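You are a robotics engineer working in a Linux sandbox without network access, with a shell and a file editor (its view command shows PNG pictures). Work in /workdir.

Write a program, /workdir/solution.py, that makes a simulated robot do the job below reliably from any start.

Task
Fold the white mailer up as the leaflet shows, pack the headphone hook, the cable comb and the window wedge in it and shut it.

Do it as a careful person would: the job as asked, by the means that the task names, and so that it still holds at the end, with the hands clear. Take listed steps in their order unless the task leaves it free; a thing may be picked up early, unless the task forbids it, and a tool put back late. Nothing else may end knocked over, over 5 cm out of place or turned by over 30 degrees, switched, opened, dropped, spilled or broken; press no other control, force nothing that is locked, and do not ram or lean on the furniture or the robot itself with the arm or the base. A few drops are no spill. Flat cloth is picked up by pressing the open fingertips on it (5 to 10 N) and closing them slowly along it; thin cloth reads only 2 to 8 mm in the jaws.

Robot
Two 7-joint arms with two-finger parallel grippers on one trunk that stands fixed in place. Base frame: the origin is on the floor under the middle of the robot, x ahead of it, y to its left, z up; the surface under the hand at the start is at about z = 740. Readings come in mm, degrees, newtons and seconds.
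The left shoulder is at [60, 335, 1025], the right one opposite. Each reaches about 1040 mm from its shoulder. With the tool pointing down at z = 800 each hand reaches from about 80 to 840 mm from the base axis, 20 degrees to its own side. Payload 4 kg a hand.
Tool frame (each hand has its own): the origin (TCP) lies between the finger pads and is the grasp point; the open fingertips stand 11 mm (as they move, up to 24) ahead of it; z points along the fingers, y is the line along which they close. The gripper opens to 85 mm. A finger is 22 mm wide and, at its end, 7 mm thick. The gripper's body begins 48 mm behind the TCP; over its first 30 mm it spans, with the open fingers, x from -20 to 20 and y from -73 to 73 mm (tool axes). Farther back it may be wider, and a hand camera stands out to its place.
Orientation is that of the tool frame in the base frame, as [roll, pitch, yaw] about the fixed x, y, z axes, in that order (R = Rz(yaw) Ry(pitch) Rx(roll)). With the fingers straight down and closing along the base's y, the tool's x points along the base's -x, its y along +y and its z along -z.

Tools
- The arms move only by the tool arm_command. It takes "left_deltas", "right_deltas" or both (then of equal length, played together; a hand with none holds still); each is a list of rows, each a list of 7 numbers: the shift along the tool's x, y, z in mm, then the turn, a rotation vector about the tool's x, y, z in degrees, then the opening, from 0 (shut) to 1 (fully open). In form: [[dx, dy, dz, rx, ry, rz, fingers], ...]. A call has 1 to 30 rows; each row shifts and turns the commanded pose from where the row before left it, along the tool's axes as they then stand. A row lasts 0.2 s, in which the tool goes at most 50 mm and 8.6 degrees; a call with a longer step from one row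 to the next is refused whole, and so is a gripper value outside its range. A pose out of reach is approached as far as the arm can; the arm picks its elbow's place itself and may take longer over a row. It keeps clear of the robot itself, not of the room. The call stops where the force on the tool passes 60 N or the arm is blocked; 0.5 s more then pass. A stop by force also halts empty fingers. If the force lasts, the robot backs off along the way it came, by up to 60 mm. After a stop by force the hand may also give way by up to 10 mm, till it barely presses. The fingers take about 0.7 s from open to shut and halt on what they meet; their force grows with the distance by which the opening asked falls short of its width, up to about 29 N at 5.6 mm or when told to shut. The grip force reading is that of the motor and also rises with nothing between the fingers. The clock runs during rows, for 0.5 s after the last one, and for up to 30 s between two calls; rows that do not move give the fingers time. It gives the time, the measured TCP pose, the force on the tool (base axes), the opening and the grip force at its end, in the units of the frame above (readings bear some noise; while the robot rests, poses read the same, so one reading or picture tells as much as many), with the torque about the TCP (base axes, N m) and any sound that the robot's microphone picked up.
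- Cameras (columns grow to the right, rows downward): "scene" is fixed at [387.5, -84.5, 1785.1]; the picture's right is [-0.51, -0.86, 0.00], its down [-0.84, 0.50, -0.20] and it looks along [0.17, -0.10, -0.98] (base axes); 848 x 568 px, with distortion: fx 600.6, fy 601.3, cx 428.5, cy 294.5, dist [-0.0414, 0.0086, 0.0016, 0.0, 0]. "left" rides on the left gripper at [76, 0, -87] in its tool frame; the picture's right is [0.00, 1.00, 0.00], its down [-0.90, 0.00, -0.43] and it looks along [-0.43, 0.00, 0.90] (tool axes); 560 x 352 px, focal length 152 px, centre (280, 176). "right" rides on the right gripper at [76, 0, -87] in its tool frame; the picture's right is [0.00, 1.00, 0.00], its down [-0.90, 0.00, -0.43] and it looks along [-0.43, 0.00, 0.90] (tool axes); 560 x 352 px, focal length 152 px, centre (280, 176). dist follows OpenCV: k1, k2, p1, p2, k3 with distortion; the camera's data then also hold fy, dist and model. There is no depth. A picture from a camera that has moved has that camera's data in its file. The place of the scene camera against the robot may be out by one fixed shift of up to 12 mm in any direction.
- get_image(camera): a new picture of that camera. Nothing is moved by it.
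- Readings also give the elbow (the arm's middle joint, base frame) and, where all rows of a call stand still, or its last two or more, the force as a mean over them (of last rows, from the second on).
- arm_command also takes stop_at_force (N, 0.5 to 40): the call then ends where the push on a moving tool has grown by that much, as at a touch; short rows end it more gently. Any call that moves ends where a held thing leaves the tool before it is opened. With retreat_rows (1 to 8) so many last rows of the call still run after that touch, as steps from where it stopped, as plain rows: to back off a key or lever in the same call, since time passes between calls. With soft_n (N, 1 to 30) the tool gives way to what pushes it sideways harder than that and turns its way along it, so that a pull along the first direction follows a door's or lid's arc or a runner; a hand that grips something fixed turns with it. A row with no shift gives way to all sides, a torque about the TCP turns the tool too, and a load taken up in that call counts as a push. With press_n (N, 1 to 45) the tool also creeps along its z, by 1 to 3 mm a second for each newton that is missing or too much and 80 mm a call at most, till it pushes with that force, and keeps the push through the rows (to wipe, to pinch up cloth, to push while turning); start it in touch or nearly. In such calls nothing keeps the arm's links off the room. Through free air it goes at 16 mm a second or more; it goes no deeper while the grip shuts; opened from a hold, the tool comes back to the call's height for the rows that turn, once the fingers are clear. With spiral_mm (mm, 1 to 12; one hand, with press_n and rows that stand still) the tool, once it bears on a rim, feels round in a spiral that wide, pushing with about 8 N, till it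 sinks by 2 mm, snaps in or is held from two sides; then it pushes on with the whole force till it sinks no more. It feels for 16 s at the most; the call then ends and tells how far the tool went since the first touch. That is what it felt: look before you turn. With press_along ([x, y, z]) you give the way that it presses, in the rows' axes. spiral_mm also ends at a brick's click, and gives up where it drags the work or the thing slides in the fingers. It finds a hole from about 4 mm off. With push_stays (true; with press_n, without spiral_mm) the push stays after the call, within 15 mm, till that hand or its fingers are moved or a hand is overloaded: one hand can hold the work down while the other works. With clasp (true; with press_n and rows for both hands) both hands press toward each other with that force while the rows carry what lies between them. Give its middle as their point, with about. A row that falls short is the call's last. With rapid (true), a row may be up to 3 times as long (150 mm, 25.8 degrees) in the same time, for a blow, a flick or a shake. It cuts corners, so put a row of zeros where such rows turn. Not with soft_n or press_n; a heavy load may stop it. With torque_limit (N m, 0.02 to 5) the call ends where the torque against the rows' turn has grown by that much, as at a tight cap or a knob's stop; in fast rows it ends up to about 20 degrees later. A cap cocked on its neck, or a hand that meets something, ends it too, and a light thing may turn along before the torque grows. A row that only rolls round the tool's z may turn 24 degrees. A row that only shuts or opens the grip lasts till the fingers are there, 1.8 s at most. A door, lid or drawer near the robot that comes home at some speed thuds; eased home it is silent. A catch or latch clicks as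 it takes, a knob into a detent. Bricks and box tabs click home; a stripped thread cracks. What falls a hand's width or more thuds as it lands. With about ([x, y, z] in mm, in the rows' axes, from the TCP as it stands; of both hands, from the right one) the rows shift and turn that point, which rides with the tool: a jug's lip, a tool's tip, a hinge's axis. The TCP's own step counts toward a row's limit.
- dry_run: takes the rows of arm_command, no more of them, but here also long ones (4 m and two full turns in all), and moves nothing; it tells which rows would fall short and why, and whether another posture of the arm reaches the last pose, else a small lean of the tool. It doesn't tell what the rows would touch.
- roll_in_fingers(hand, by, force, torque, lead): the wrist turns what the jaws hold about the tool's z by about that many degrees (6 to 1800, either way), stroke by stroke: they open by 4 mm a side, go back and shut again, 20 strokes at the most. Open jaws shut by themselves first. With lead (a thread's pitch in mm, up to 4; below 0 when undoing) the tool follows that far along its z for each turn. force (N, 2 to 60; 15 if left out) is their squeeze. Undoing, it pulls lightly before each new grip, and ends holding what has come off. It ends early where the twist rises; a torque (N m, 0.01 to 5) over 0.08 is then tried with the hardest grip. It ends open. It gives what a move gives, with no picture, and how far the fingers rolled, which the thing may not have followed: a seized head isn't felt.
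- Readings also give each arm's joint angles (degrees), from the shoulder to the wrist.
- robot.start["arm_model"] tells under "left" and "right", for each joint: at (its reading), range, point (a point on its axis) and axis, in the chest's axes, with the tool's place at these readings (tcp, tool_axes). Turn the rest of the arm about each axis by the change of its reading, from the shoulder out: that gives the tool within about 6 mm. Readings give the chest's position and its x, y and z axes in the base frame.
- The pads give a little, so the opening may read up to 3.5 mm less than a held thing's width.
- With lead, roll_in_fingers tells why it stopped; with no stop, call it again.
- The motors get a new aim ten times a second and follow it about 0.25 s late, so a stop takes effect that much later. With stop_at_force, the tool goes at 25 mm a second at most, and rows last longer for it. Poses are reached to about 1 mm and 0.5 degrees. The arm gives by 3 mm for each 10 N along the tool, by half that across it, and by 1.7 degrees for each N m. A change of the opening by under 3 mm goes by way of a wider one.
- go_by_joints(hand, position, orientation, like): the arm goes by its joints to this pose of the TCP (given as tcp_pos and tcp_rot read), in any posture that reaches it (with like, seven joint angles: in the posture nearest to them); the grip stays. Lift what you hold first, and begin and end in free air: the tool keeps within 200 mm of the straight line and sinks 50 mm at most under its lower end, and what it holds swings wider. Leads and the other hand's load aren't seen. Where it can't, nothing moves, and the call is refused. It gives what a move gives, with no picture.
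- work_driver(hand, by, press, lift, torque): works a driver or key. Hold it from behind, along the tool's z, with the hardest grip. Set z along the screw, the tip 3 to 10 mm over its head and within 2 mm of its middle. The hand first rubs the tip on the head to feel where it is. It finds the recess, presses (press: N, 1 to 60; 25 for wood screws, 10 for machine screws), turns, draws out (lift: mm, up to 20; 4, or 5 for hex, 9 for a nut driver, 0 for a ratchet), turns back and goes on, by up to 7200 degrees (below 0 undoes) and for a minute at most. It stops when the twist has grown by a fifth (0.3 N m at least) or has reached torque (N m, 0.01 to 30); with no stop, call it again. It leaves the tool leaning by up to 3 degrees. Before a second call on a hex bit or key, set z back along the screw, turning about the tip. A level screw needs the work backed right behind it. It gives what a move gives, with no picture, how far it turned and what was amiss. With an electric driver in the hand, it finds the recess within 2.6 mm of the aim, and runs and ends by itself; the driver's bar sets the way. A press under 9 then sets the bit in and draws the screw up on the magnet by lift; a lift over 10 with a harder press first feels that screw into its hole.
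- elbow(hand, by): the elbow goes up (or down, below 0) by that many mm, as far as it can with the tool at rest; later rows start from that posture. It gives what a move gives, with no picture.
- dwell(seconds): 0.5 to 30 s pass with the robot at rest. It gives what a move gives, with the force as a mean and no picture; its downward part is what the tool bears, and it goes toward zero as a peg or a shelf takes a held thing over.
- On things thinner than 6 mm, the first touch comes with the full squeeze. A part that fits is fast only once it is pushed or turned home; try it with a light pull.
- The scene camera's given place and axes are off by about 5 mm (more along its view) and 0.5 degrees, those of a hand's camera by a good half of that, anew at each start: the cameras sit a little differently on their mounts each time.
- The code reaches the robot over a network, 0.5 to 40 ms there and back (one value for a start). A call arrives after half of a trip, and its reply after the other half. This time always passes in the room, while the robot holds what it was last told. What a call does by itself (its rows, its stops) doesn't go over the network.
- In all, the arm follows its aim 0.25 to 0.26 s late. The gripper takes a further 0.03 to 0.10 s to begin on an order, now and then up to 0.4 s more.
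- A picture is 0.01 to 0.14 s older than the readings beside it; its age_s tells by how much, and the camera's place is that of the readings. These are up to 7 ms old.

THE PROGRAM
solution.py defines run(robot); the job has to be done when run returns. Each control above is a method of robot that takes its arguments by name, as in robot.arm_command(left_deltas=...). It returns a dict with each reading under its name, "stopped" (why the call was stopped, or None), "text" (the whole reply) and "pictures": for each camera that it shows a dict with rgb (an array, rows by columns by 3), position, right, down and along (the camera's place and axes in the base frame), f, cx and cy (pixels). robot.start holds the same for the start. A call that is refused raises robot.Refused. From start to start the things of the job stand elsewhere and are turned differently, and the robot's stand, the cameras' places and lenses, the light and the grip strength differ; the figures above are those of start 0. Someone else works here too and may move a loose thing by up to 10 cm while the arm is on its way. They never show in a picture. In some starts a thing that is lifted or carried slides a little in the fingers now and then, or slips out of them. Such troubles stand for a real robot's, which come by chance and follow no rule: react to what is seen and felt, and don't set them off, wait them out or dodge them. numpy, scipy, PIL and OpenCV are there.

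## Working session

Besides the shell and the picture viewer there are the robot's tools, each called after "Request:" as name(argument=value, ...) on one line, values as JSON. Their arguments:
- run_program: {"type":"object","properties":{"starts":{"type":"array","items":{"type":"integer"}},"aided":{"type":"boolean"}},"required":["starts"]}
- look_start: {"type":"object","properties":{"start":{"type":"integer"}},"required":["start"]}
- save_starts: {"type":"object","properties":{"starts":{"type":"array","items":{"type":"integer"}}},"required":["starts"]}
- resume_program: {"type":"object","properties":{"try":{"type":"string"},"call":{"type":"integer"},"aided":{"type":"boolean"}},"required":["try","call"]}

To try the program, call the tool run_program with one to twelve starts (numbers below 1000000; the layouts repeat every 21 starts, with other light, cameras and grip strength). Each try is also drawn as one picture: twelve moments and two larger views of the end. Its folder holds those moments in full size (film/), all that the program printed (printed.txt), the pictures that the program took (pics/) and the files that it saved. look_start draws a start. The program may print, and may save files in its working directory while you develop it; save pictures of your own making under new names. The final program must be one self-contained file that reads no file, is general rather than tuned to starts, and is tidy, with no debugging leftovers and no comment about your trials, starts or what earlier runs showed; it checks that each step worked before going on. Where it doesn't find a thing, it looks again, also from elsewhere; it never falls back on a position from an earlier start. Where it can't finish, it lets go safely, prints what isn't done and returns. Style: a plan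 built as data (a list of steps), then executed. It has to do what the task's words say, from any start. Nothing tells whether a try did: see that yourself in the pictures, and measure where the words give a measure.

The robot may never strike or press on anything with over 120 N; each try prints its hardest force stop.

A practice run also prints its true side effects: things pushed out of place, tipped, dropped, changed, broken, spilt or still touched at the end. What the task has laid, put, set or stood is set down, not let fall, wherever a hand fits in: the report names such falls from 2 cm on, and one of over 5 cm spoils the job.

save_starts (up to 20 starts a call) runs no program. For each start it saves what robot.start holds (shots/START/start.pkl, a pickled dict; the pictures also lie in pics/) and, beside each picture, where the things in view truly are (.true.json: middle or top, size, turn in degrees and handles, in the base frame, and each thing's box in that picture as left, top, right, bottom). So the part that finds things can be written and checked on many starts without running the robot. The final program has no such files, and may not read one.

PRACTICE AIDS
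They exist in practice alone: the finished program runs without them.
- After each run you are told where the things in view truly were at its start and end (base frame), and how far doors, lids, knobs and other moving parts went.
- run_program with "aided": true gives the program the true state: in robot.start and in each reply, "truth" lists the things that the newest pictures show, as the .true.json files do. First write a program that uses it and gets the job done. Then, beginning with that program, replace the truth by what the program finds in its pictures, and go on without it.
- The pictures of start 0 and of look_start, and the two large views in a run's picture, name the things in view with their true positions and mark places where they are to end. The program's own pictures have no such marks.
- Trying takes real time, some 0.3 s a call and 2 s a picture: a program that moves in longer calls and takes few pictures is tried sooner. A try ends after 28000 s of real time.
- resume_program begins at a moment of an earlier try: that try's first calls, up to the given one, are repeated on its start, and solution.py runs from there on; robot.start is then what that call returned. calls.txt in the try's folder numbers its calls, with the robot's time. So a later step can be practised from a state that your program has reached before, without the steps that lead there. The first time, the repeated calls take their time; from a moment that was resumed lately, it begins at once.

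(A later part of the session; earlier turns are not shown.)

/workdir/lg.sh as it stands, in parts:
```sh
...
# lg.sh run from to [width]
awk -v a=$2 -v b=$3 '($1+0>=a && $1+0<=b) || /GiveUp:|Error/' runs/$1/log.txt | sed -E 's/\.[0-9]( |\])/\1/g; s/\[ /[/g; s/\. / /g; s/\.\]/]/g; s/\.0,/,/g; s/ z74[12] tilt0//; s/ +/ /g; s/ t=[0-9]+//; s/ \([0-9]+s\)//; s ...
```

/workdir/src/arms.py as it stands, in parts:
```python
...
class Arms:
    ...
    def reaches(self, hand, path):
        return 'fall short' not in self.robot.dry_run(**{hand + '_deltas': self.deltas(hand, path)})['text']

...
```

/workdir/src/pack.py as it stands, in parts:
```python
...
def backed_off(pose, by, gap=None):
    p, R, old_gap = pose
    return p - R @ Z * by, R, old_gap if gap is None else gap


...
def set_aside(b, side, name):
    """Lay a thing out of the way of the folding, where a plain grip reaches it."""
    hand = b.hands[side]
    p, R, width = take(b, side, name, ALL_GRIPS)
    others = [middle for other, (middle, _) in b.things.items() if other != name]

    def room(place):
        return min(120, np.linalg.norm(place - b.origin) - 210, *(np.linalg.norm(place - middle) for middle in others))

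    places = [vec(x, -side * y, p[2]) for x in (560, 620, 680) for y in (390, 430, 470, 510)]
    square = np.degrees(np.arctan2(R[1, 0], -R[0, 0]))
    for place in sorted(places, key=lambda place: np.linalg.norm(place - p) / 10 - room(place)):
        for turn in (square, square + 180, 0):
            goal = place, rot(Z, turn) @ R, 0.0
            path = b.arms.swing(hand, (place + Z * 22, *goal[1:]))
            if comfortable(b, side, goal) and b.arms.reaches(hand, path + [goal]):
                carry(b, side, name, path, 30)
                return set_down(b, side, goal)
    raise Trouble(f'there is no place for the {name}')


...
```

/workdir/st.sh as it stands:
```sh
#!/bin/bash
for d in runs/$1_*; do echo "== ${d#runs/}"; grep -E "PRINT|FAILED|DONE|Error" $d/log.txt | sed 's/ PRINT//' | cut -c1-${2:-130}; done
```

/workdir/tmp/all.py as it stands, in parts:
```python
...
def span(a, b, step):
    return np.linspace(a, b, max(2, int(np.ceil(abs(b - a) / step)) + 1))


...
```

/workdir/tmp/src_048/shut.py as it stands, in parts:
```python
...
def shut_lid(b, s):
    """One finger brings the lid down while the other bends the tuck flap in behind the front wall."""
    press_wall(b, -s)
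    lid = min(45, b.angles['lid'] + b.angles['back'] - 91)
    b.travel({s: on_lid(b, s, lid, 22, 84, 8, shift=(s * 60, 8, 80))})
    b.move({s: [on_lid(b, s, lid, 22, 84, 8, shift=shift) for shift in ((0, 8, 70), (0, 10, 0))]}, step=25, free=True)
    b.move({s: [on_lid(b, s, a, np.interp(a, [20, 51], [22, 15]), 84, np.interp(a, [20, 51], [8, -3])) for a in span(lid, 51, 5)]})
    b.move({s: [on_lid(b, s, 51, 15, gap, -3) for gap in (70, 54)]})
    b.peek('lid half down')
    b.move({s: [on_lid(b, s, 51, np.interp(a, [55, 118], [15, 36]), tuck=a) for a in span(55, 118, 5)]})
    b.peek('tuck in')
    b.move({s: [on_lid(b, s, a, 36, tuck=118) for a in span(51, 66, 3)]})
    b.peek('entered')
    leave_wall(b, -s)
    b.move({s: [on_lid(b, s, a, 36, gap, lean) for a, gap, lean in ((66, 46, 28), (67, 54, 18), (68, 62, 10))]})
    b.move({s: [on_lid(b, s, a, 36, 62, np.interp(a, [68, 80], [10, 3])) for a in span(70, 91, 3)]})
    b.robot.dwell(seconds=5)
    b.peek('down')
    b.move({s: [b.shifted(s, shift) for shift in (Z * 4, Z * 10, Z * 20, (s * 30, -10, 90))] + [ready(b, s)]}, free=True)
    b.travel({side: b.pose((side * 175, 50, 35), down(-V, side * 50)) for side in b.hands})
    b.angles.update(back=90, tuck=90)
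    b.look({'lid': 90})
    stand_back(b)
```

```bash
cd /workdir/src; python3 - <<'E'
def sub(f,a,b):
    s=open(f).read(); assert s.count(a)==1,(f,a,s.count(a)); open(f,'w').write(s.replace(a,b))
sub('pack.py','b.arms.reaches(hand, path + [goal])','b.arms.reaches(hand, path + [goal, backed_off(goal, 110)])')
sub('shut.py','for a in span(70, 91, 3)','for a in span(70, 90.5, 3)')
E
timeout 300 python3 -u fake.py 7 11 2>&1 | cut -c1-260; cd ..; ./mk.sh; cp -r src tmp/src_052
```

```text
7 t=545  [take: joint=0(l7@1307)] [carry: joint=2(l7@1296)] [set_down: joint=3(l7@1325)] [press_wall: joint=0(l7@1437)] [fold_tuck: short=-177(r@1462) joint=0(r7@1462)] hook>[ 614 -390] comb>[560 390] wedge>[ 690 -510]
11 t=548  [take: joint=0(r7@1307)] [carry: joint=3(l7@1296)] [press_wall: joint=0(l7@1437)] [fold_wing: joint=0(r7@1489)] hook>[ 683 -390] comb>[683 390] wedge>[ 693 -510]
```

Request:
run_program(starts=[28,32,33,35,36,37], aided=true)

```text
start 28: the program ran to its end; ended at 667 s after 534 calls; force stops 0; side effects: none; picture: runs/052_start28/film.png
truly, at the start (base frame, mm): white mailer middle [556.0, -2.0, 741.0], turned -102.0 degrees; headphone hook middle [588.0, -302.0, 748.0], turned 16.0 degrees; white mailer inside top [560.0, -3.0, 743.0], turned -102.0 degrees; cable comb middle [584.0, 279.0, 748.0], turned -111.0 degrees; window wedge middle [688.0, -238.0, 748.0], turned -16.0 degrees; white mailer left front ear middle [495.0, 128.0, 741.0], turned to -0.0 degrees (shut 90.0, open 0.0); white mailer left wall top middle [589.0, 154.0, 741.0], turned to 0.0 degrees (shut 90.0, open 0.0); white mailer left outer wall middle [582.0, 120.0, 741.0], turned to -0.0 degrees (shut 90.0, open 0.0); white mailer left inner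 wall middle [596.0, 188.0, 741.0], turned to 0.0 degrees (shut 90.0, open 0.0); white mailer right inner wall middle [516.0, -192.0, 741.0], turned to 0.0 degrees (shut 90.0, open 0.0); white mailer right wall top middle [523.0, -159.0, 741.0], turned to 0.0 degrees (shut 90.0, open 0.0); white mailer front wall middle [470.0, 16.0, 741.0], turned to 0.0 degrees (shut 90.0, open 0.0); white mailer left back ear middle [665.0, 92.0, 741.0], turned to 0.0 degrees (shut 90.0, open 0.0); white mailer right outer wall middle [530.0, -124.0, 741.0], turned to -0.0 degrees (shut 90.0, open 0.0); white mailer right back ear middle [617.0, -132.0, 741.0], turned to 0.0 degrees (shut 90.0, open 0.0); white mailer back wall middle [642.0, -20.0, 741.0], turned to -0.0 degrees (shut 90.0, open 0.0)
truly, at the end (base frame, mm): white mailer middle [557.0, 13.0, 741.0], turned -87.0 degrees; white mailer right wall top middle [562.0, -77.0, 805.0], turned to 85.8 degrees (shut 90.0, open 0.0); white mailer left wall top middle [552.0, 104.0, 805.0], turned to 89.1 degrees (shut 90.0, open 0.0); white mailer right outer wall middle [562.0, -80.0, 773.0], turned to 89.6 degrees (shut 90.0, open 0.0); white mailer left outer wall middle [552.0, 107.0, 773.0], turned to 89.6 degrees (shut 90.0, open 0.0); white mailer right lid wing middle [561.0, -66.0, 781.0], turned to 95.1 degrees (shut 90.0, open 0.0); white mailer left lid wing middle [552.0, 93.0, 781.0], turned to 95.0 degrees (shut 90.0, open 0.0); white mailer left inner wall middle [552.0, 100.0, 774.0], turned to 90.2 degrees (shut 90.0, open 0.0); white mailer lid middle [557.0, 13.0, 805.0], turned to 88.6 degrees (shut 90.0, open 0.0); white mailer tuck flap middle [503.0, 10.0, 777.0], turned to 91.0 degrees (shut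 90.0, open 0.0); white mailer front wall middle [500.0, 10.0, 773.0], turned to 89.1 degrees (shut 90.0, open 0.0); white mailer back wall middle [613.0, 17.0, 773.0], turned to 91.2 degrees (shut 90.0, open 0.0)
truly, parts that move: white mailer left front ear turns from 90 (shut) to 0 (open) degrees: -0 at the start, -4.5 to 161.7 on the way, 89.5 at the end; white mailer left wall top turns from 90 (shut) to 0 (open) degrees: 0 at the start, -1.3 to 90.9 on the way, 89.1 at the end; white mailer left outer wall turns from 90 (shut) to 0 (open) degrees: -0 at the start, -0 to 90.4 on the way, 89.6 at the end; white mailer left inner wall turns from 90 (shut) to 0 (open) degrees: 0 at the start, 0 to 110.4 on the way, 90.2 at the end; white mailer right inner wall turns from 90 (shut) to 0 (open) degrees: 0 at the start, 0 to 121.2 on the way, 93.5 at the end; white mailer right wall top turns from 90 (shut) to 0 (open) degrees: 0 at the start, 0 to 87.9 on the way, 85.8 at the end; white mailer front wall turns from 90 (shut) to 0 (open) degrees: 0 at the start, 0 to 137 on the way, 89.1 at the end; white mailer left back ear turns from 90 (shut) to 0 (open) degrees: 0 at the start, -35 to 157.6 on the way, 89.5 at the end

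start 32: the program ran to its end; ended at 666 s after 519 calls; force stops 0; side effects: none; picture: runs/052_start32/film.png
truly, at the start (base frame, mm): white mailer middle [584.0, -64.0, 741.0], turned -64.0 degrees; headphone hook middle [798.0, -350.0, 748.0], turned 21.0 degrees; white mailer inside top [587.0, -62.0, 743.0], turned -64.0 degrees; cable comb middle [782.0, 189.0, 748.0], turned -16.0 degrees; window wedge middle [802.0, -248.0, 748.0], turned 69.0 degrees; white mailer right front ear middle [557.0, -205.0, 741.0], turned to -0.0 degrees (shut 90.0, open 0.0); white mailer left inner wall middle [497.0, 110.0, 741.0], turned to 0.0 degrees (shut 90.0, open 0.0); white mailer left wall top middle [513.0, 79.0, 741.0], turned to 0.0 degrees (shut 90.0, open 0.0); white mailer left outer wall middle [528.0, 48.0, 741.0], turned to -0.0 degrees (shut 90.0, open 0.0); white mailer left front ear middle [455.0, 1.0, 741.0], turned to -0.0 degrees (shut 90.0, open 0.0); white mailer front wall middle [505.0, -103.0, 741.0], turned to 0.0 degrees (shut 90.0, open 0.0); white mailer right wall top middle [655.0, -207.0, 741.0], turned to 0.0 degrees (shut 90.0, open 0.0); white mailer right outer wall middle [640.0, -176.0, 741.0], turned to -0.0 degrees (shut 90.0, open 0.0); white mailer right inner wall middle [670.0, -238.0, 741.0], turned to 0.0 degrees (shut 90.0, open 0.0); white mailer left back ear middle [610.0, 78.0, 741.0], turned to 0.0 degrees (shut 90.0, open 0.0); white mailer left lid wing middle [693.0, 108.0, 741.0], turned to 0.0 degrees (shut 90.0, open 0.0)
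truly, at the end (base frame, mm): white mailer middle [565.0, -15.0, 741.0], turned -86.0 degrees; white mailer left wall top middle [560.0, 75.0, 804.0], turned to 92.8 degrees (shut 90.0, open 0.0); white mailer right wall top middle [571.0, -105.0, 804.0], turned to 90.9 degrees (shut 90.0, open 0.0); white mailer left outer wall middle [559.0, 78.0, 773.0], turned to 89.6 degrees (shut 90.0, open 0.0); white mailer right outer wall middle [571.0, -108.0, 773.0], turned to 89.6 degrees (shut 90.0, open 0.0); white mailer left lid wing middle [563.0, 64.0, 781.0], turned to 96.9 degrees (shut 90.0, open 0.0); white mailer left inner wall middle [560.0, 71.0, 773.0], turned to 86.6 degrees (shut 90.0, open 0.0); white mailer right lid wing middle [573.0, -94.0, 781.0], turned to 97.3 degrees (shut 90.0, open 0.0); white mailer right inner wall middle [571.0, -101.0, 773.0], turned to 88.4 degrees (shut 90.0, open 0.0); white mailer lid middle [568.0, -15.0, 804.0], turned to 91.3 degrees (shut 90.0, open 0.0); white mailer tuck flap middle [513.0, -18.0, 776.0], turned to 88.1 degrees (shut 90.0, open 0.0); white mailer front wall middle [509.0, -19.0, 773.0], turned to 89.2 degrees (shut 90.0, open 0.0); white mailer back wall middle [622.0, -11.0, 773.0], turned to 89.0 degrees (shut 90.0, open 0.0)
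truly, parts that move: white mailer right front ear turns from 90 (shut) to 0 (open) degrees: -0 at the start, -1.6 to 159 on the way, 89.5 at the end; white mailer left inner wall turns from 90 (shut) to 0 (open) degrees: 0 at the start, 0 to 109.3 on the way, 86.6 at the end; white mailer left wall top turns from 90 (shut) to 0 (open) degrees: 0 at the start, -1.2 to 99.2 on the way, 92.8 at the end; white mailer left outer wall turns from 90 (shut) to 0 (open) degrees: -0 at the start, -0 to 90.4 on the way, 89.6 at the end; white mailer left front ear turns from 90 (shut) to 0 (open) degrees: -0 at the start, -1.6 to 161.1 on the way, 89.5 at the end; white mailer front wall turns from 90 (shut) to 0 (open) degrees: 0 at the start, 0 to 135.2 on the way, 89.2 at the end; white mailer right wall top turns from 90 (shut) to 0 (open) degrees: 0 at the start, 0 to 92.3 on the way, 90.9 at the end; white mailer right outer wall turns from 90 (shut) to 0 (open) degrees: -0 at the start, -0.1 to 90.4 on the way, 89.6 at the end

start 33: the program ran to its end; ended at 641 s after 506 calls; force stops 0; side effects: none; picture: runs/052_start33/film.png
truly, at the start (base frame, mm): white mailer middle [428.0, -5.0, 741.0], turned -81.0 degrees; headphone hook middle [621.0, -182.0, 748.0], turned 178.0 degrees; white mailer inside top [432.0, -4.0, 743.0], turned -81.0 degrees; cable comb middle [664.0, 193.0, 748.0], turned -92.0 degrees; window wedge middle [427.0, -323.0, 748.0], turned 177.0 degrees; white mailer left back ear middle [496.0, 122.0, 741.0], turned to 0.0 degrees (shut 90.0, open 0.0); white mailer right inner wall middle [457.0, -197.0, 741.0], turned to 0.0 degrees (shut 90.0, open 0.0); white mailer left lid wing middle [585.0, 125.0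, 741.0], turned to 0.0 degrees (shut 90.0, open 0.0); white mailer right wall top middle [452.0, -163.0, 741.0], turned to 0.0 degrees (shut 90.0, open 0.0); white mailer left wall top middle [404.0, 153.0, 741.0], turned to 0.0 degrees (shut 90.0, open 0.0); white mailer left inner wall middle [399.0, 187.0, 741.0], turned to 0.0 degrees (shut 90.0, open 0.0); white mailer left outer wall middle [409.0, 118.0, 741.0], turned to -0.0 degrees (shut 90.0, open 0.0); white mailer right outer wall middle [447.0, -129.0, 741.0], turned to -0.0 degrees (shut 90.0, open 0.0); white mailer right back ear middle [531.0, -106.0, 741.0], turned to 0.0 degrees (shut 90.0, open 0.0); white mailer back wall middle [515.0, 8.0, 741.0], turned to -0.0 degrees (shut 90.0, open 0.0); white mailer right front ear middle [360.0, -132.0, 741.0], turned to -0.0 degrees (shut 90.0, open 0.0)
truly, at the end (base frame, mm): white mailer middle [576.0, 4.0, 741.0], turned -86.0 degrees; white mailer right wall top middle [581.0, -86.0, 805.0], turned to 89.7 degrees (shut 90.0, open 0.0); white mailer left wall top middle [570.0, 94.0, 804.0], turned to 92.8 degrees (shut 90.0, open 0.0); white mailer right front ear middle [547.0, -88.0, 774.0], turned to 89.5 degrees (shut 90.0, open 0.0); white mailer left front ear middle [536.0, 91.0, 774.0], turned to 89.5 degrees (shut 90.0, open 0.0); white mailer right outer wall middle [582.0, -90.0, 773.0], turned to 89.6 degrees (shut 90.0, open 0.0); white mailer left outer wall middle [570.0, 97.0, 773.0], turned to 89.6 degrees (shut 90.0, open 0.0); white mailer right inner wall middle [581.0, -83.0, 774.0], turned to 89.7 degrees (shut 90.0, open 0.0); white mailer right lid wing middle [581.0, -75.0, 780.0], turned to 97.9 degrees (shut 90.0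, open 0.0); white mailer left inner wall middle [570.0, 90.0, 773.0], turned to 86.6 degrees (shut 90.0, open 0.0); white mailer lid middle [576.0, 4.0, 803.0], turned to 90.3 degrees (shut 90.0, open 0.0); white mailer tuck flap middle [522.0, 0.0, 774.0], turned to 89.0 degrees (shut 90.0, open 0.0); white mailer front wall middle [517.0, 0.0, 773.0], turned to 85.2 degrees (shut 90.0, open 0.0); white mailer back wall middle [632.0, 7.0, 773.0], turned to 90.8 degrees (shut 90.0, open 0.0); leaflet middle [865.0, -2.0, 873.0], turned -88.0 degrees
truly, parts that move: white mailer left back ear turns from 90 (shut) to 0 (open) degrees: 0 at the start, -37.7 to 157.6 on the way, 89.5 at the end; white mailer right inner wall turns from 90 (shut) to 0 (open) degrees: 0 at the start, 0 to 121.6 on the way, 89.7 at the end; white mailer left lid wing turns from 90 (shut) to 0 (open) degrees: 0 at the start, 0 to 168.8 on the way, 96.4 at the end; white mailer right wall top turns from 90 (shut) to 0 (open) degrees: 0 at the start, 0 to 92.9 on the way, 89.7 at the end; white mailer left wall top turns from 90 (shut) to 0 (open) degrees: 0 at the start, -1.2 to 98.1 on the way, 92.8 at the end; white mailer left inner wall turns from 90 (shut) to 0 (open) degrees: 0 at the start, 0 to 109.1 on the way, 86.6 at the end; white mailer left outer wall turns from 90 (shut) to 0 (open) degrees: -0 at the start, -0.1 to 90.4 on the way, 89.6 at the end; white mailer right outer wall turns from 90 (shut) to 0 (open) degrees: -0 at the start, -0 to 90.4 on the way, 89.6 at the end

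start 35: the program ran to its end; ended at 689 s after 520 calls; force stops 0; side effects: none; picture: runs/052_start35/film.png
truly, at the start (base frame, mm): white mailer middle [574.0, -22.0, 741.0], turned -93.0 degrees; headphone hook middle [887.0, -226.0, 748.0], turned 110.0 degrees; white mailer inside top [578.0, -23.0, 743.0], turned -93.0 degrees; cable comb middle [852.0, 176.0, 748.0], turned -141.0 degrees; window wedge middle [709.0, -256.0, 748.0], turned -105.0 degrees; white mailer left inner wall middle [585.0, 171.0, 741.0], turned to 0.0 degrees (shut 90.0, open 0.0); white mailer left wall top middle [583.0, 137.0, 741.0], turned to 0.0 degrees (shut 90.0, open 0.0); white mailer left front ear middle [494.0, 97.0, 741.0], turned to -0.0 degrees (shut 90.0, open 0.0); white mailer left outer wall middle [581.0, 102.0, 741.0], turned to -0.0 degrees (shut 90.0, open 0.0); white mailer left back ear middle [667.0, 88.0, 741.0], turned to 0.0 degrees (shut 90.0, open 0.0); white mailer right front ear middle [481.0, -132.0, 741.0], turned to -0.0 degrees (shut 90.0, open 0.0); white mailer front wall middle [487.0, -18.0, 741.0], turned to -0.0 degrees (shut 90.0, open 0.0); white mailer right wall top middle [566.0, -182.0, 741.0], turned to 0.0 degrees (shut 90.0, open 0.0); white mailer right inner wall middle [564.0, -216.0, 741.0], turned to 0.0 degrees (shut 90.0, open 0.0); white mailer right outer wall middle [567.0, -147.0, 741.0], turned to -0.0 degrees (shut 90.0, open 0.0); white mailer back wall middle [662.0, -27.0, 741.0], turned to -0.0 degrees (shut 90.0, open 0.0)
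truly, at the end (base frame, mm): white mailer middle [574.0, -1.0, 741.0], turned -87.0 degrees; white mailer right wall top middle [578.0, -92.0, 804.0], turned to 90.8 degrees (shut 90.0, open 0.0); white mailer left wall top middle [569.0, 89.0, 804.0], turned to 93.2 degrees (shut 90.0, open 0.0); white mailer right outer wall middle [578.0, -95.0, 773.0], turned to 89.6 degrees (shut 90.0, open 0.0); white mailer left outer wall middle [569.0, 92.0, 773.0], turned to 89.6 degrees (shut 90.0, open 0.0); white mailer right lid wing middle [577.0, -81.0, 782.0], turned to 95.6 degrees (shut 90.0, open 0.0); white mailer left lid wing middle [569.0, 78.0, 782.0], turned to 95.7 degrees (shut 90.0, open 0.0); white mailer right inner wall middle [578.0, -88.0, 773.0], turned to 88.5 degrees (shut 90.0, open 0.0); white mailer left inner wall middle [569.0, 85.0, 773.0], turned to 86.1 degrees (shut 90.0, open 0.0); white mailer lid middle [574.0, -1.0, 805.0], turned to 88.6 degrees (shut 90.0, open 0.0); white mailer tuck flap middle [520.0, -4.0, 777.0], turned to 91.0 degrees (shut 90.0, open 0.0); white mailer front wall middle [517.0, -4.0, 773.0], turned to 89.1 degrees (shut 90.0, open 0.0); white mailer back wall middle [629.0, 1.0, 773.0], turned to 91.2 degrees (shut 90.0, open 0.0)
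truly, parts that move: white mailer left inner wall turns from 90 (shut) to 0 (open) degrees: 0 at the start, 0 to 109.9 on the way, 86.1 at the end; white mailer left wall top turns from 90 (shut) to 0 (open) degrees: 0 at the start, -1.2 to 98.4 on the way, 93.2 at the end; white mailer left front ear turns from 90 (shut) to 0 (open) degrees: -0 at the start, -5.2 to 163.1 on the way, 89.5 at the end; white mailer left outer wall turns from 90 (shut) to 0 (open) degrees: -0 at the start, -0.1 to 90.4 on the way, 89.6 at the end; white mailer left back ear turns from 90 (shut) to 0 (open) degrees: 0 at the start, -34.2 to 156.3 on the way, 89.5 at the end; white mailer right front ear turns from 90 (shut) to 0 (open) degrees: -0 at the start, -5.2 to 158.5 on the way, 89.5 at the end; white mailer front wall turns from 90 (shut) to 0 (open) degrees: -0 at the start, -0.1 to 137.4 on the way, 89.1 at the end; white mailer right wall top turns from 90 (shut) to 0 (open) degrees: 0 at the start, 0 to 93.9 on the way, 90.8 at the end

start 36: the program ran to its end; ended at 660 s after 525 calls; force stops 0; side effects: none; picture: runs/052_start36/film.png
truly, at the start (base frame, mm): white mailer middle [564.0, -50.0, 741.0], turned -69.0 degrees; headphone hook middle [837.0, -325.0, 748.0], turned -39.0 degrees; white mailer inside top [568.0, -48.0, 743.0], turned -69.0 degrees; cable comb middle [806.0, 175.0, 748.0], turned 60.0 degrees; window wedge middle [775.0, -232.0, 748.0], turned 33.0 degrees; white mailer left inner wall middle [493.0, 131.0, 741.0], turned to 0.0 degrees (shut 90.0, open 0.0); white mailer left wall top middle [506.0, 99.0, 741.0], turned to 0.0 degrees (shut 90.0, open 0.0); white mailer left outer wall middle [518.0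, 67.0, 741.0], turned to -0.0 degrees (shut 90.0, open 0.0); white mailer left back ear middle [603.0, 89.0, 741.0], turned to 0.0 degrees (shut 90.0, open 0.0); white mailer left front ear middle [441.0, 26.0, 741.0], turned to -0.0 degrees (shut 90.0, open 0.0); white mailer left lid wing middle [688.0, 112.0, 741.0], turned to 0.0 degrees (shut 90.0, open 0.0); white mailer back wall middle [646.0, -17.0, 741.0], turned to -0.0 degrees (shut 90.0, open 0.0); white mailer front wall middle [482.0, -82.0, 741.0], turned to 0.0 degrees (shut 90.0, open 0.0); white mailer lid middle [726.0, 14.0, 741.0], turned to -0.0 degrees (shut 90.0, open 0.0); white mailer right front ear middle [525.0, -188.0, 741.0], turned to -0.0 degrees (shut 90.0, open 0.0); white mailer tuck flap middle [803.0, 44.0, 741.0], turned to -0.0 degrees (shut 90.0, open 0.0)
truly, at the end (base frame, mm): white mailer middle [566.0, 0.0, 741.0], turned -88.0 degrees; white mailer right wall top middle [570.0, -90.0, 804.0], turned to 90.8 degrees (shut 90.0, open 0.0); white mailer left wall top middle [563.0, 91.0, 804.0], turned to 92.5 degrees (shut 90.0, open 0.0); white mailer right outer wall middle [570.0, -93.0, 773.0], turned to 89.6 degrees (shut 90.0, open 0.0); white mailer left outer wall middle [562.0, 94.0, 773.0], turned to 89.6 degrees (shut 90.0, open 0.0); white mailer right inner wall middle [570.0, -86.0, 773.0], turned to 88.6 degrees (shut 90.0, open 0.0); white mailer left inner wall middle [563.0, 87.0, 773.0], turned to 86.8 degrees (shut 90.0, open 0.0); white mailer right lid wing middle [573.0, -78.0, 780.0], turned to 97.7 degrees (shut 90.0, open 0.0); white mailer lid middle [570.0, 1.0, 804.0], turned to 92.8 degrees (shut 90.0, open 0.0); white mailer tuck flap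 middle [514.0, -2.0, 775.0], turned to 86.5 degrees (shut 90.0, open 0.0); white mailer front wall middle [510.0, -2.0, 773.0], turned to 89.3 degrees (shut 90.0, open 0.0); white mailer back wall middle [624.0, 3.0, 773.0], turned to 88.2 degrees (shut 90.0, open 0.0)
truly, parts that move: white mailer left inner wall turns from 90 (shut) to 0 (open) degrees: 0 at the start, 0 to 109.4 on the way, 86.8 at the end; white mailer left wall top turns from 90 (shut) to 0 (open) degrees: 0 at the start, -1.2 to 98.1 on the way, 92.5 at the end; white mailer left outer wall turns from 90 (shut) to 0 (open) degrees: -0 at the start, -0 to 90.4 on the way, 89.6 at the end; white mailer left back ear turns from 90 (shut) to 0 (open) degrees: 0 at the start, -31.1 to 156 on the way, 89.5 at the end; white mailer left front ear turns from 90 (shut) to 0 (open) degrees: -0 at the start, -2.8 to 160.6 on the way, 89.5 at the end; white mailer left lid wing turns from 90 (shut) to 0 (open) degrees: 0 at the start, 0 to 170.4 on the way, 98.4 at the end; white mailer back wall turns from 90 (shut) to 0 (open) degrees: -0 at the start, -0.1 to 149.1 on the way, 88.2 at the end; white mailer front wall turns from 90 (shut) to 0 (open) degrees: 0 at the start, 0 to 135.9 on the way, 89.3 at the end

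start 37: the program ran to its end; ended at 667 s after 507 calls; force stops 0; side effects: none; picture: runs/052_start37/film.png
truly, at the start (base frame, mm): white mailer middle [553.0, 5.0, 741.0], turned -92.0 degrees; headphone hook middle [752.0, -206.0, 748.0], turned -44.0 degrees; white mailer inside top [557.0, 5.0, 743.0], turned -92.0 degrees; cable comb middle [785.0, 262.0, 748.0], turned -1.0 degrees; window wedge middle [653.0, -333.0, 748.0], turned 82.0 degrees; white mailer left outer wall middle [558.0, 130.0, 741.0], turned to -0.0 degrees (shut 90.0, open 0.0); white mailer left wall top middle [559.0, 165.0, 741.0], turned to 0.0 degrees (shut 90.0, open 0.0); white mailer left front ear middle [471.0, 123.0, 741.0], turned to -0.0 degrees (shut 90.0, open 0.0); white mailer left inner wall middle [560.0, 199.0, 741.0], turned to 0.0 degrees (shut 90.0, open 0.0); white mailer left back ear middle [644.0, 117.0, 741.0], turned to 0.0 degrees (shut 90.0, open 0.0); white mailer front wall middle [466.0, 8.0, 741.0], turned to 0.0 degrees (shut 90.0, open 0.0); white mailer back wall middle [641.0, 2.0, 741.0], turned to -0.0 degrees (shut 90.0, open 0.0); white mailer left lid wing middle [732.0, 104.0, 741.0], turned to 0.0 degrees (shut 90.0, open 0.0); white mailer right inner wall middle [546.0, -189.0, 741.0], turned to 0.0 degrees (shut 90.0, open 0.0); white mailer right wall top middle [548.0, -155.0, 741.0], turned to 0.0 degrees (shut 90.0, open 0.0); white mailer lid middle [728.0, -1.0, 741.0], turned to -0.0 degrees (shut 90.0, open 0.0)
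truly, at the end (base frame, mm): white mailer middle [572.0, 25.0, 741.0], turned -88.0 degrees; white mailer right wall top middle [575.0, -65.0, 804.0], turned to 90.5 degrees (shut 90.0, open 0.0); white mailer left wall top middle [569.0, 115.0, 804.0], turned to 93.0 degrees (shut 90.0, open 0.0); white mailer right outer wall middle [576.0, -68.0, 773.0], turned to 89.5 degrees (shut 90.0, open 0.0); white mailer left outer wall middle [569.0, 119.0, 773.0], turned to 89.6 degrees (shut 90.0, open 0.0); white mailer right inner wall middle [575.0, -61.0, 773.0], turned to 88.8 degrees (shut 90.0, open 0.0); white mailer left inner wall middle [569.0, 112.0, 773.0], turned to 86.3 degrees (shut 90.0, open 0.0); white mailer right lid wing middle [579.0, -53.0, 780.0], turned to 98.0 degrees (shut 90.0, open 0.0); white mailer lid middle [576.0, 25.0, 803.0], turned to 93.1 degrees (shut 90.0, open 0.0); white mailer tuck flap middle [520.0, 23.0, 774.0], turned to 86.2 degrees (shut 90.0, open 0.0); white mailer front wall middle [515.0, 23.0, 773.0], turned to 89.4 degrees (shut 90.0, open 0.0); white mailer back wall middle [630.0, 27.0, 773.0], turned to 87.9 degrees (shut 90.0, open 0.0)
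truly, parts that move: white mailer left outer wall turns from 90 (shut) to 0 (open) degrees: -0 at the start, -0.1 to 90.4 on the way, 89.6 at the end; white mailer left wall top turns from 90 (shut) to 0 (open) degrees: 0 at the start, -1.3 to 98 on the way, 93 at the end; white mailer left front ear turns from 90 (shut) to 0 (open) degrees: -0 at the start, -4.3 to 162.2 on the way, 89.5 at the end; white mailer left inner wall turns from 90 (shut) to 0 (open) degrees: 0 at the start, 0 to 109.3 on the way, 86.3 at the end; white mailer left back ear turns from 90 (shut) to 0 (open) degrees: 0 at the start, -32.1 to 156.8 on the way, 89.5 at the end; white mailer front wall turns from 90 (shut) to 0 (open) degrees: 0 at the start, 0 to 136.9 on the way, 89.4 at the end; white mailer back wall turns from 90 (shut) to 0 (open) degrees: -0 at the start, -0.2 to 149.3 on the way, 87.9 at the end; white mailer left lid wing turns from 90 (shut) to 0 (open) degrees: 0 at the start, -0.7 to 168.2 on the way, 95.8 at the end
```

```bash
cd /workdir; ./st.sh 052 170
```

```text
== 052_start28
82 get the window wedge out of the way: the window wedge is not in the fingers
534 DONE
== 052_start32
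519 DONE
== 052_start33
506 DONE
== 052_start35
520 DONE
== 052_start36
355 pack the headphone hook: the headphone hook has moved
525 DONE
== 052_start37
507 DONE
```

```bash
cd /workdir; grep -E "latch_side" runs/052_start28/log.txt | sed -E 's/\.[0-9]( |\])/\1/g; s/ +/ /g; s/ t=[0-9]+//' | cut -c1-150 | grep -E "F\[[^]]* (2|3|4)[0-9] ?\]|click"; echo; for r in runs/052* runs/049*; do echo -n "${r#runs/} "; grep -E "latch_side" $r/log.txt | grep click | sed -E 's/.*F\[ *[-0-9.]+ +[-0-9.]+ +([-0-9.]+) *\].*heard: ?(.*)/\1:\2/' | cut -c1-24 | tr '\n' '|'; echo; done
```

```text
320 latch_side |+ [90 40 13] e[ 0 -0 1] F[ 3 -7 25] g9
321 latch_side |+ [91 41 12] e[2 0 7] F[ 3 -10 33] g9
322 latch_side |+ [90 41 11] e[ 1 -0 10] F[ 4 -12. 39] g10
323 latch_side |+ [90 41 11] e[ 2 -0 13] F[ 4 -12 44] g10 heard: click, click
324 latch_side |+ [88 41 11] e[ 1 -0 15. ] F[ 4 -11 42] g30
356 latch_side |- [-90 42 17] e[-0 1 -4] F[ 0 -3 8] g10 heard: click, click
357 latch_side |- [-90 43 17] e[0. 2 5] F[-2 -6 23] g10
358 latch_side |- [-90. 44 16] e[-1 0 7] F[-3 -8 34] g10
359 latch_side |- [-89 40 10] e[-1 -2 6] F[ -1 -11 25] g31

052_start28 44.7:click, click|8.3:click, click|
052_start32 34.4:click, click|10.5:click, click|
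052_start33 24.8:click, click|0.4:click, click|
052_start35 40.:click, click|0.:click, click|
052_start36 39.8:click, click|7.3:click, click|
052_start37 41.1:click, click|-0.3:click, click|
049_start21 34.6:click, click|11.7:click, click|
049_start22 46.6:click, click|3.9:click, click|
049_start23 34.7:click, click|-0.1:click, click|
049_start24 34.8:click, click|0.7:click, click|
049_start27 40.8:click, click|0.6:click, click|
049_start29 44.7:click, click|10.5:click, click|
```

```bash
cd /workdir; for r in runs/052* ; do echo "${r#runs/}"; grep -E "PEEK (wing over|lid half|tuck in|entered|down)" $r/log.txt | sed -E 's/ (t|i|o|w|fe|be)[RL]=[0-9]+//g; s/^[0-9]+ PEEK //; s/ z74.*//; s/ +/ /g' | tr '\n' ';' | cut -c1-420; echo; done
```

```text
052_start28
wing over L=-6 T=60 | err[2.4 1. 1.1];wing over L=-6 T=60 | err[ 5.3 -1.2 -2.2];lid half down F=89 B=91 L=47 T=62 | err[ 4.2 -1.9 -2.1];tuck in F=89 L=49 T=121 | err[ 4.2 -1.9 -2.1];entered F=89 L=63 T=122 | err[ 4.2 -1.9 -2.1];down F=89 B=91 L=89 T=91 | err[ 1.2 -1.9 -0.1];

052_start32
wing over L=-6 T=60 | err[-0. -0.3 0.2];wing over L=-6 T=59 | err[ 6.6 -1.2 -2.8];lid half down F=89 B=91 L=48 T=55 | err[ 4.3 -1.3 -1.8];tuck in F=89 L=49 T=116 | err[ 3.3 -1.3 -1.8];entered F=89 L=67 T=116 | err[ 2.3 -1.3 -0.8];down F=89 B=89 L=91 T=88 | err[ 2.3 -0.3 -0.8];

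052_start33
wing over L=-6 T=60 | err[ 0. 0.2 -0.2];wing over L=-6 T=60 | err[ 6.2 -1.3 -3.2];lid half down F=90 B=91 L=48 T=59 | err[ 2.8 -0.4 -1.5];tuck in F=90 L=50 T=116 | err[ 1.8 -0.4 -1.5];entered F=90 L=65 T=116 | err[ 0.8 -0.4 -0.5];down F=85 B=91 L=90 T=89 | err[ 0.8 -0.4 -0.5];

052_start35
wing over L=-6 T=60 | err[1.3 0.8 0.3];wing over L=-6 T=60 | err[ 5.8 -0.9 -3.6];lid half down F=90 B=91 L=48 T=59 | err[ 2.7 -0.3 -1.5];tuck in F=90 L=47 T=120 | err[ 2.7 -0.3 -1.5];entered F=90 L=63 T=119 | err[ 2.7 -0.3 -1.5];down F=89 B=91 L=89 T=91 | err[ 0.7 -1.3 -0.5];

052_start36
wing over L=-6 T=59 | err[ 1.7 0.3 -0.2];wing over L=-6 T=59 | err[ 4. -0.4 -2.4];lid half down F=89 B=91 L=48 T=61 | err[ 4.7 -0.7 -2.7];tuck in F=89 L=50 T=108 | err[ 3.7 -0.7 -1.7];entered F=89 L=67 T=116 | err[ 3.7 -0.7 -1.7];down F=89 B=88 L=93 T=86 | err[ 2.7 -0.7 0.3];

052_start37
wing over L=-6 T=61 | err[2.1 0.3 0.7];wing over L=-6 T=61 | err[ 4.9 -1.6 -2.5];lid half down F=90 B=91 L=48 T=62 | err[ 3.2 -1.4 -1.4];tuck in F=90 L=50 T=116 | err[ 3.2 -1.4 -1.4];entered F=90 L=68 T=116 | err[ 2.2 -1.4 -1.4];down F=89 B=88 L=93 T=86 | err[ 0.2 -1.4 -0.4];
```

```bash
cd /workdir; ls; cat mk.sh; wc -l src/*.py solution.py
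```

```text
__pycache__
geo0.py
last.sh
lg.sh
lib1.py
main.py
mk.sh
old
pics
res.py
runs
shots
solution.py
src
st.sh
start0
steps1.py
tmp
#!/bin/bash
# mk.sh [final | extra.py]
cd /workdir/src; ALL="geo.py see.py things.py arms.py bench.py fold.py pack.py shut.py main.py"
if [ "$1" = final ]; then cat $ALL | grep -v 'b\.peek(' > ../solution.py; else cat $ALL dev.py $1 > ../solution.py; fi; python3 -m py_compile ../solution.py
   148 src/arms.py
    94 src/bench.py
    50 src/coll.py
    87 src/dev.py
   108 src/fake.py
   493 src/fold.py
   112 src/geo.py
    33 src/kin.py
    70 src/main.py
   219 src/pack.py
   275 src/see.py
   103 src/shut.py
    25 src/t1.py
    21 src/t2.py
    36 src/t3.py
    25 src/t4.py
    13 src/t5.py
     9 src/t6.py
    89 src/things.py
    16 src/ts.py
  1690 solution.py
  3716 total
```

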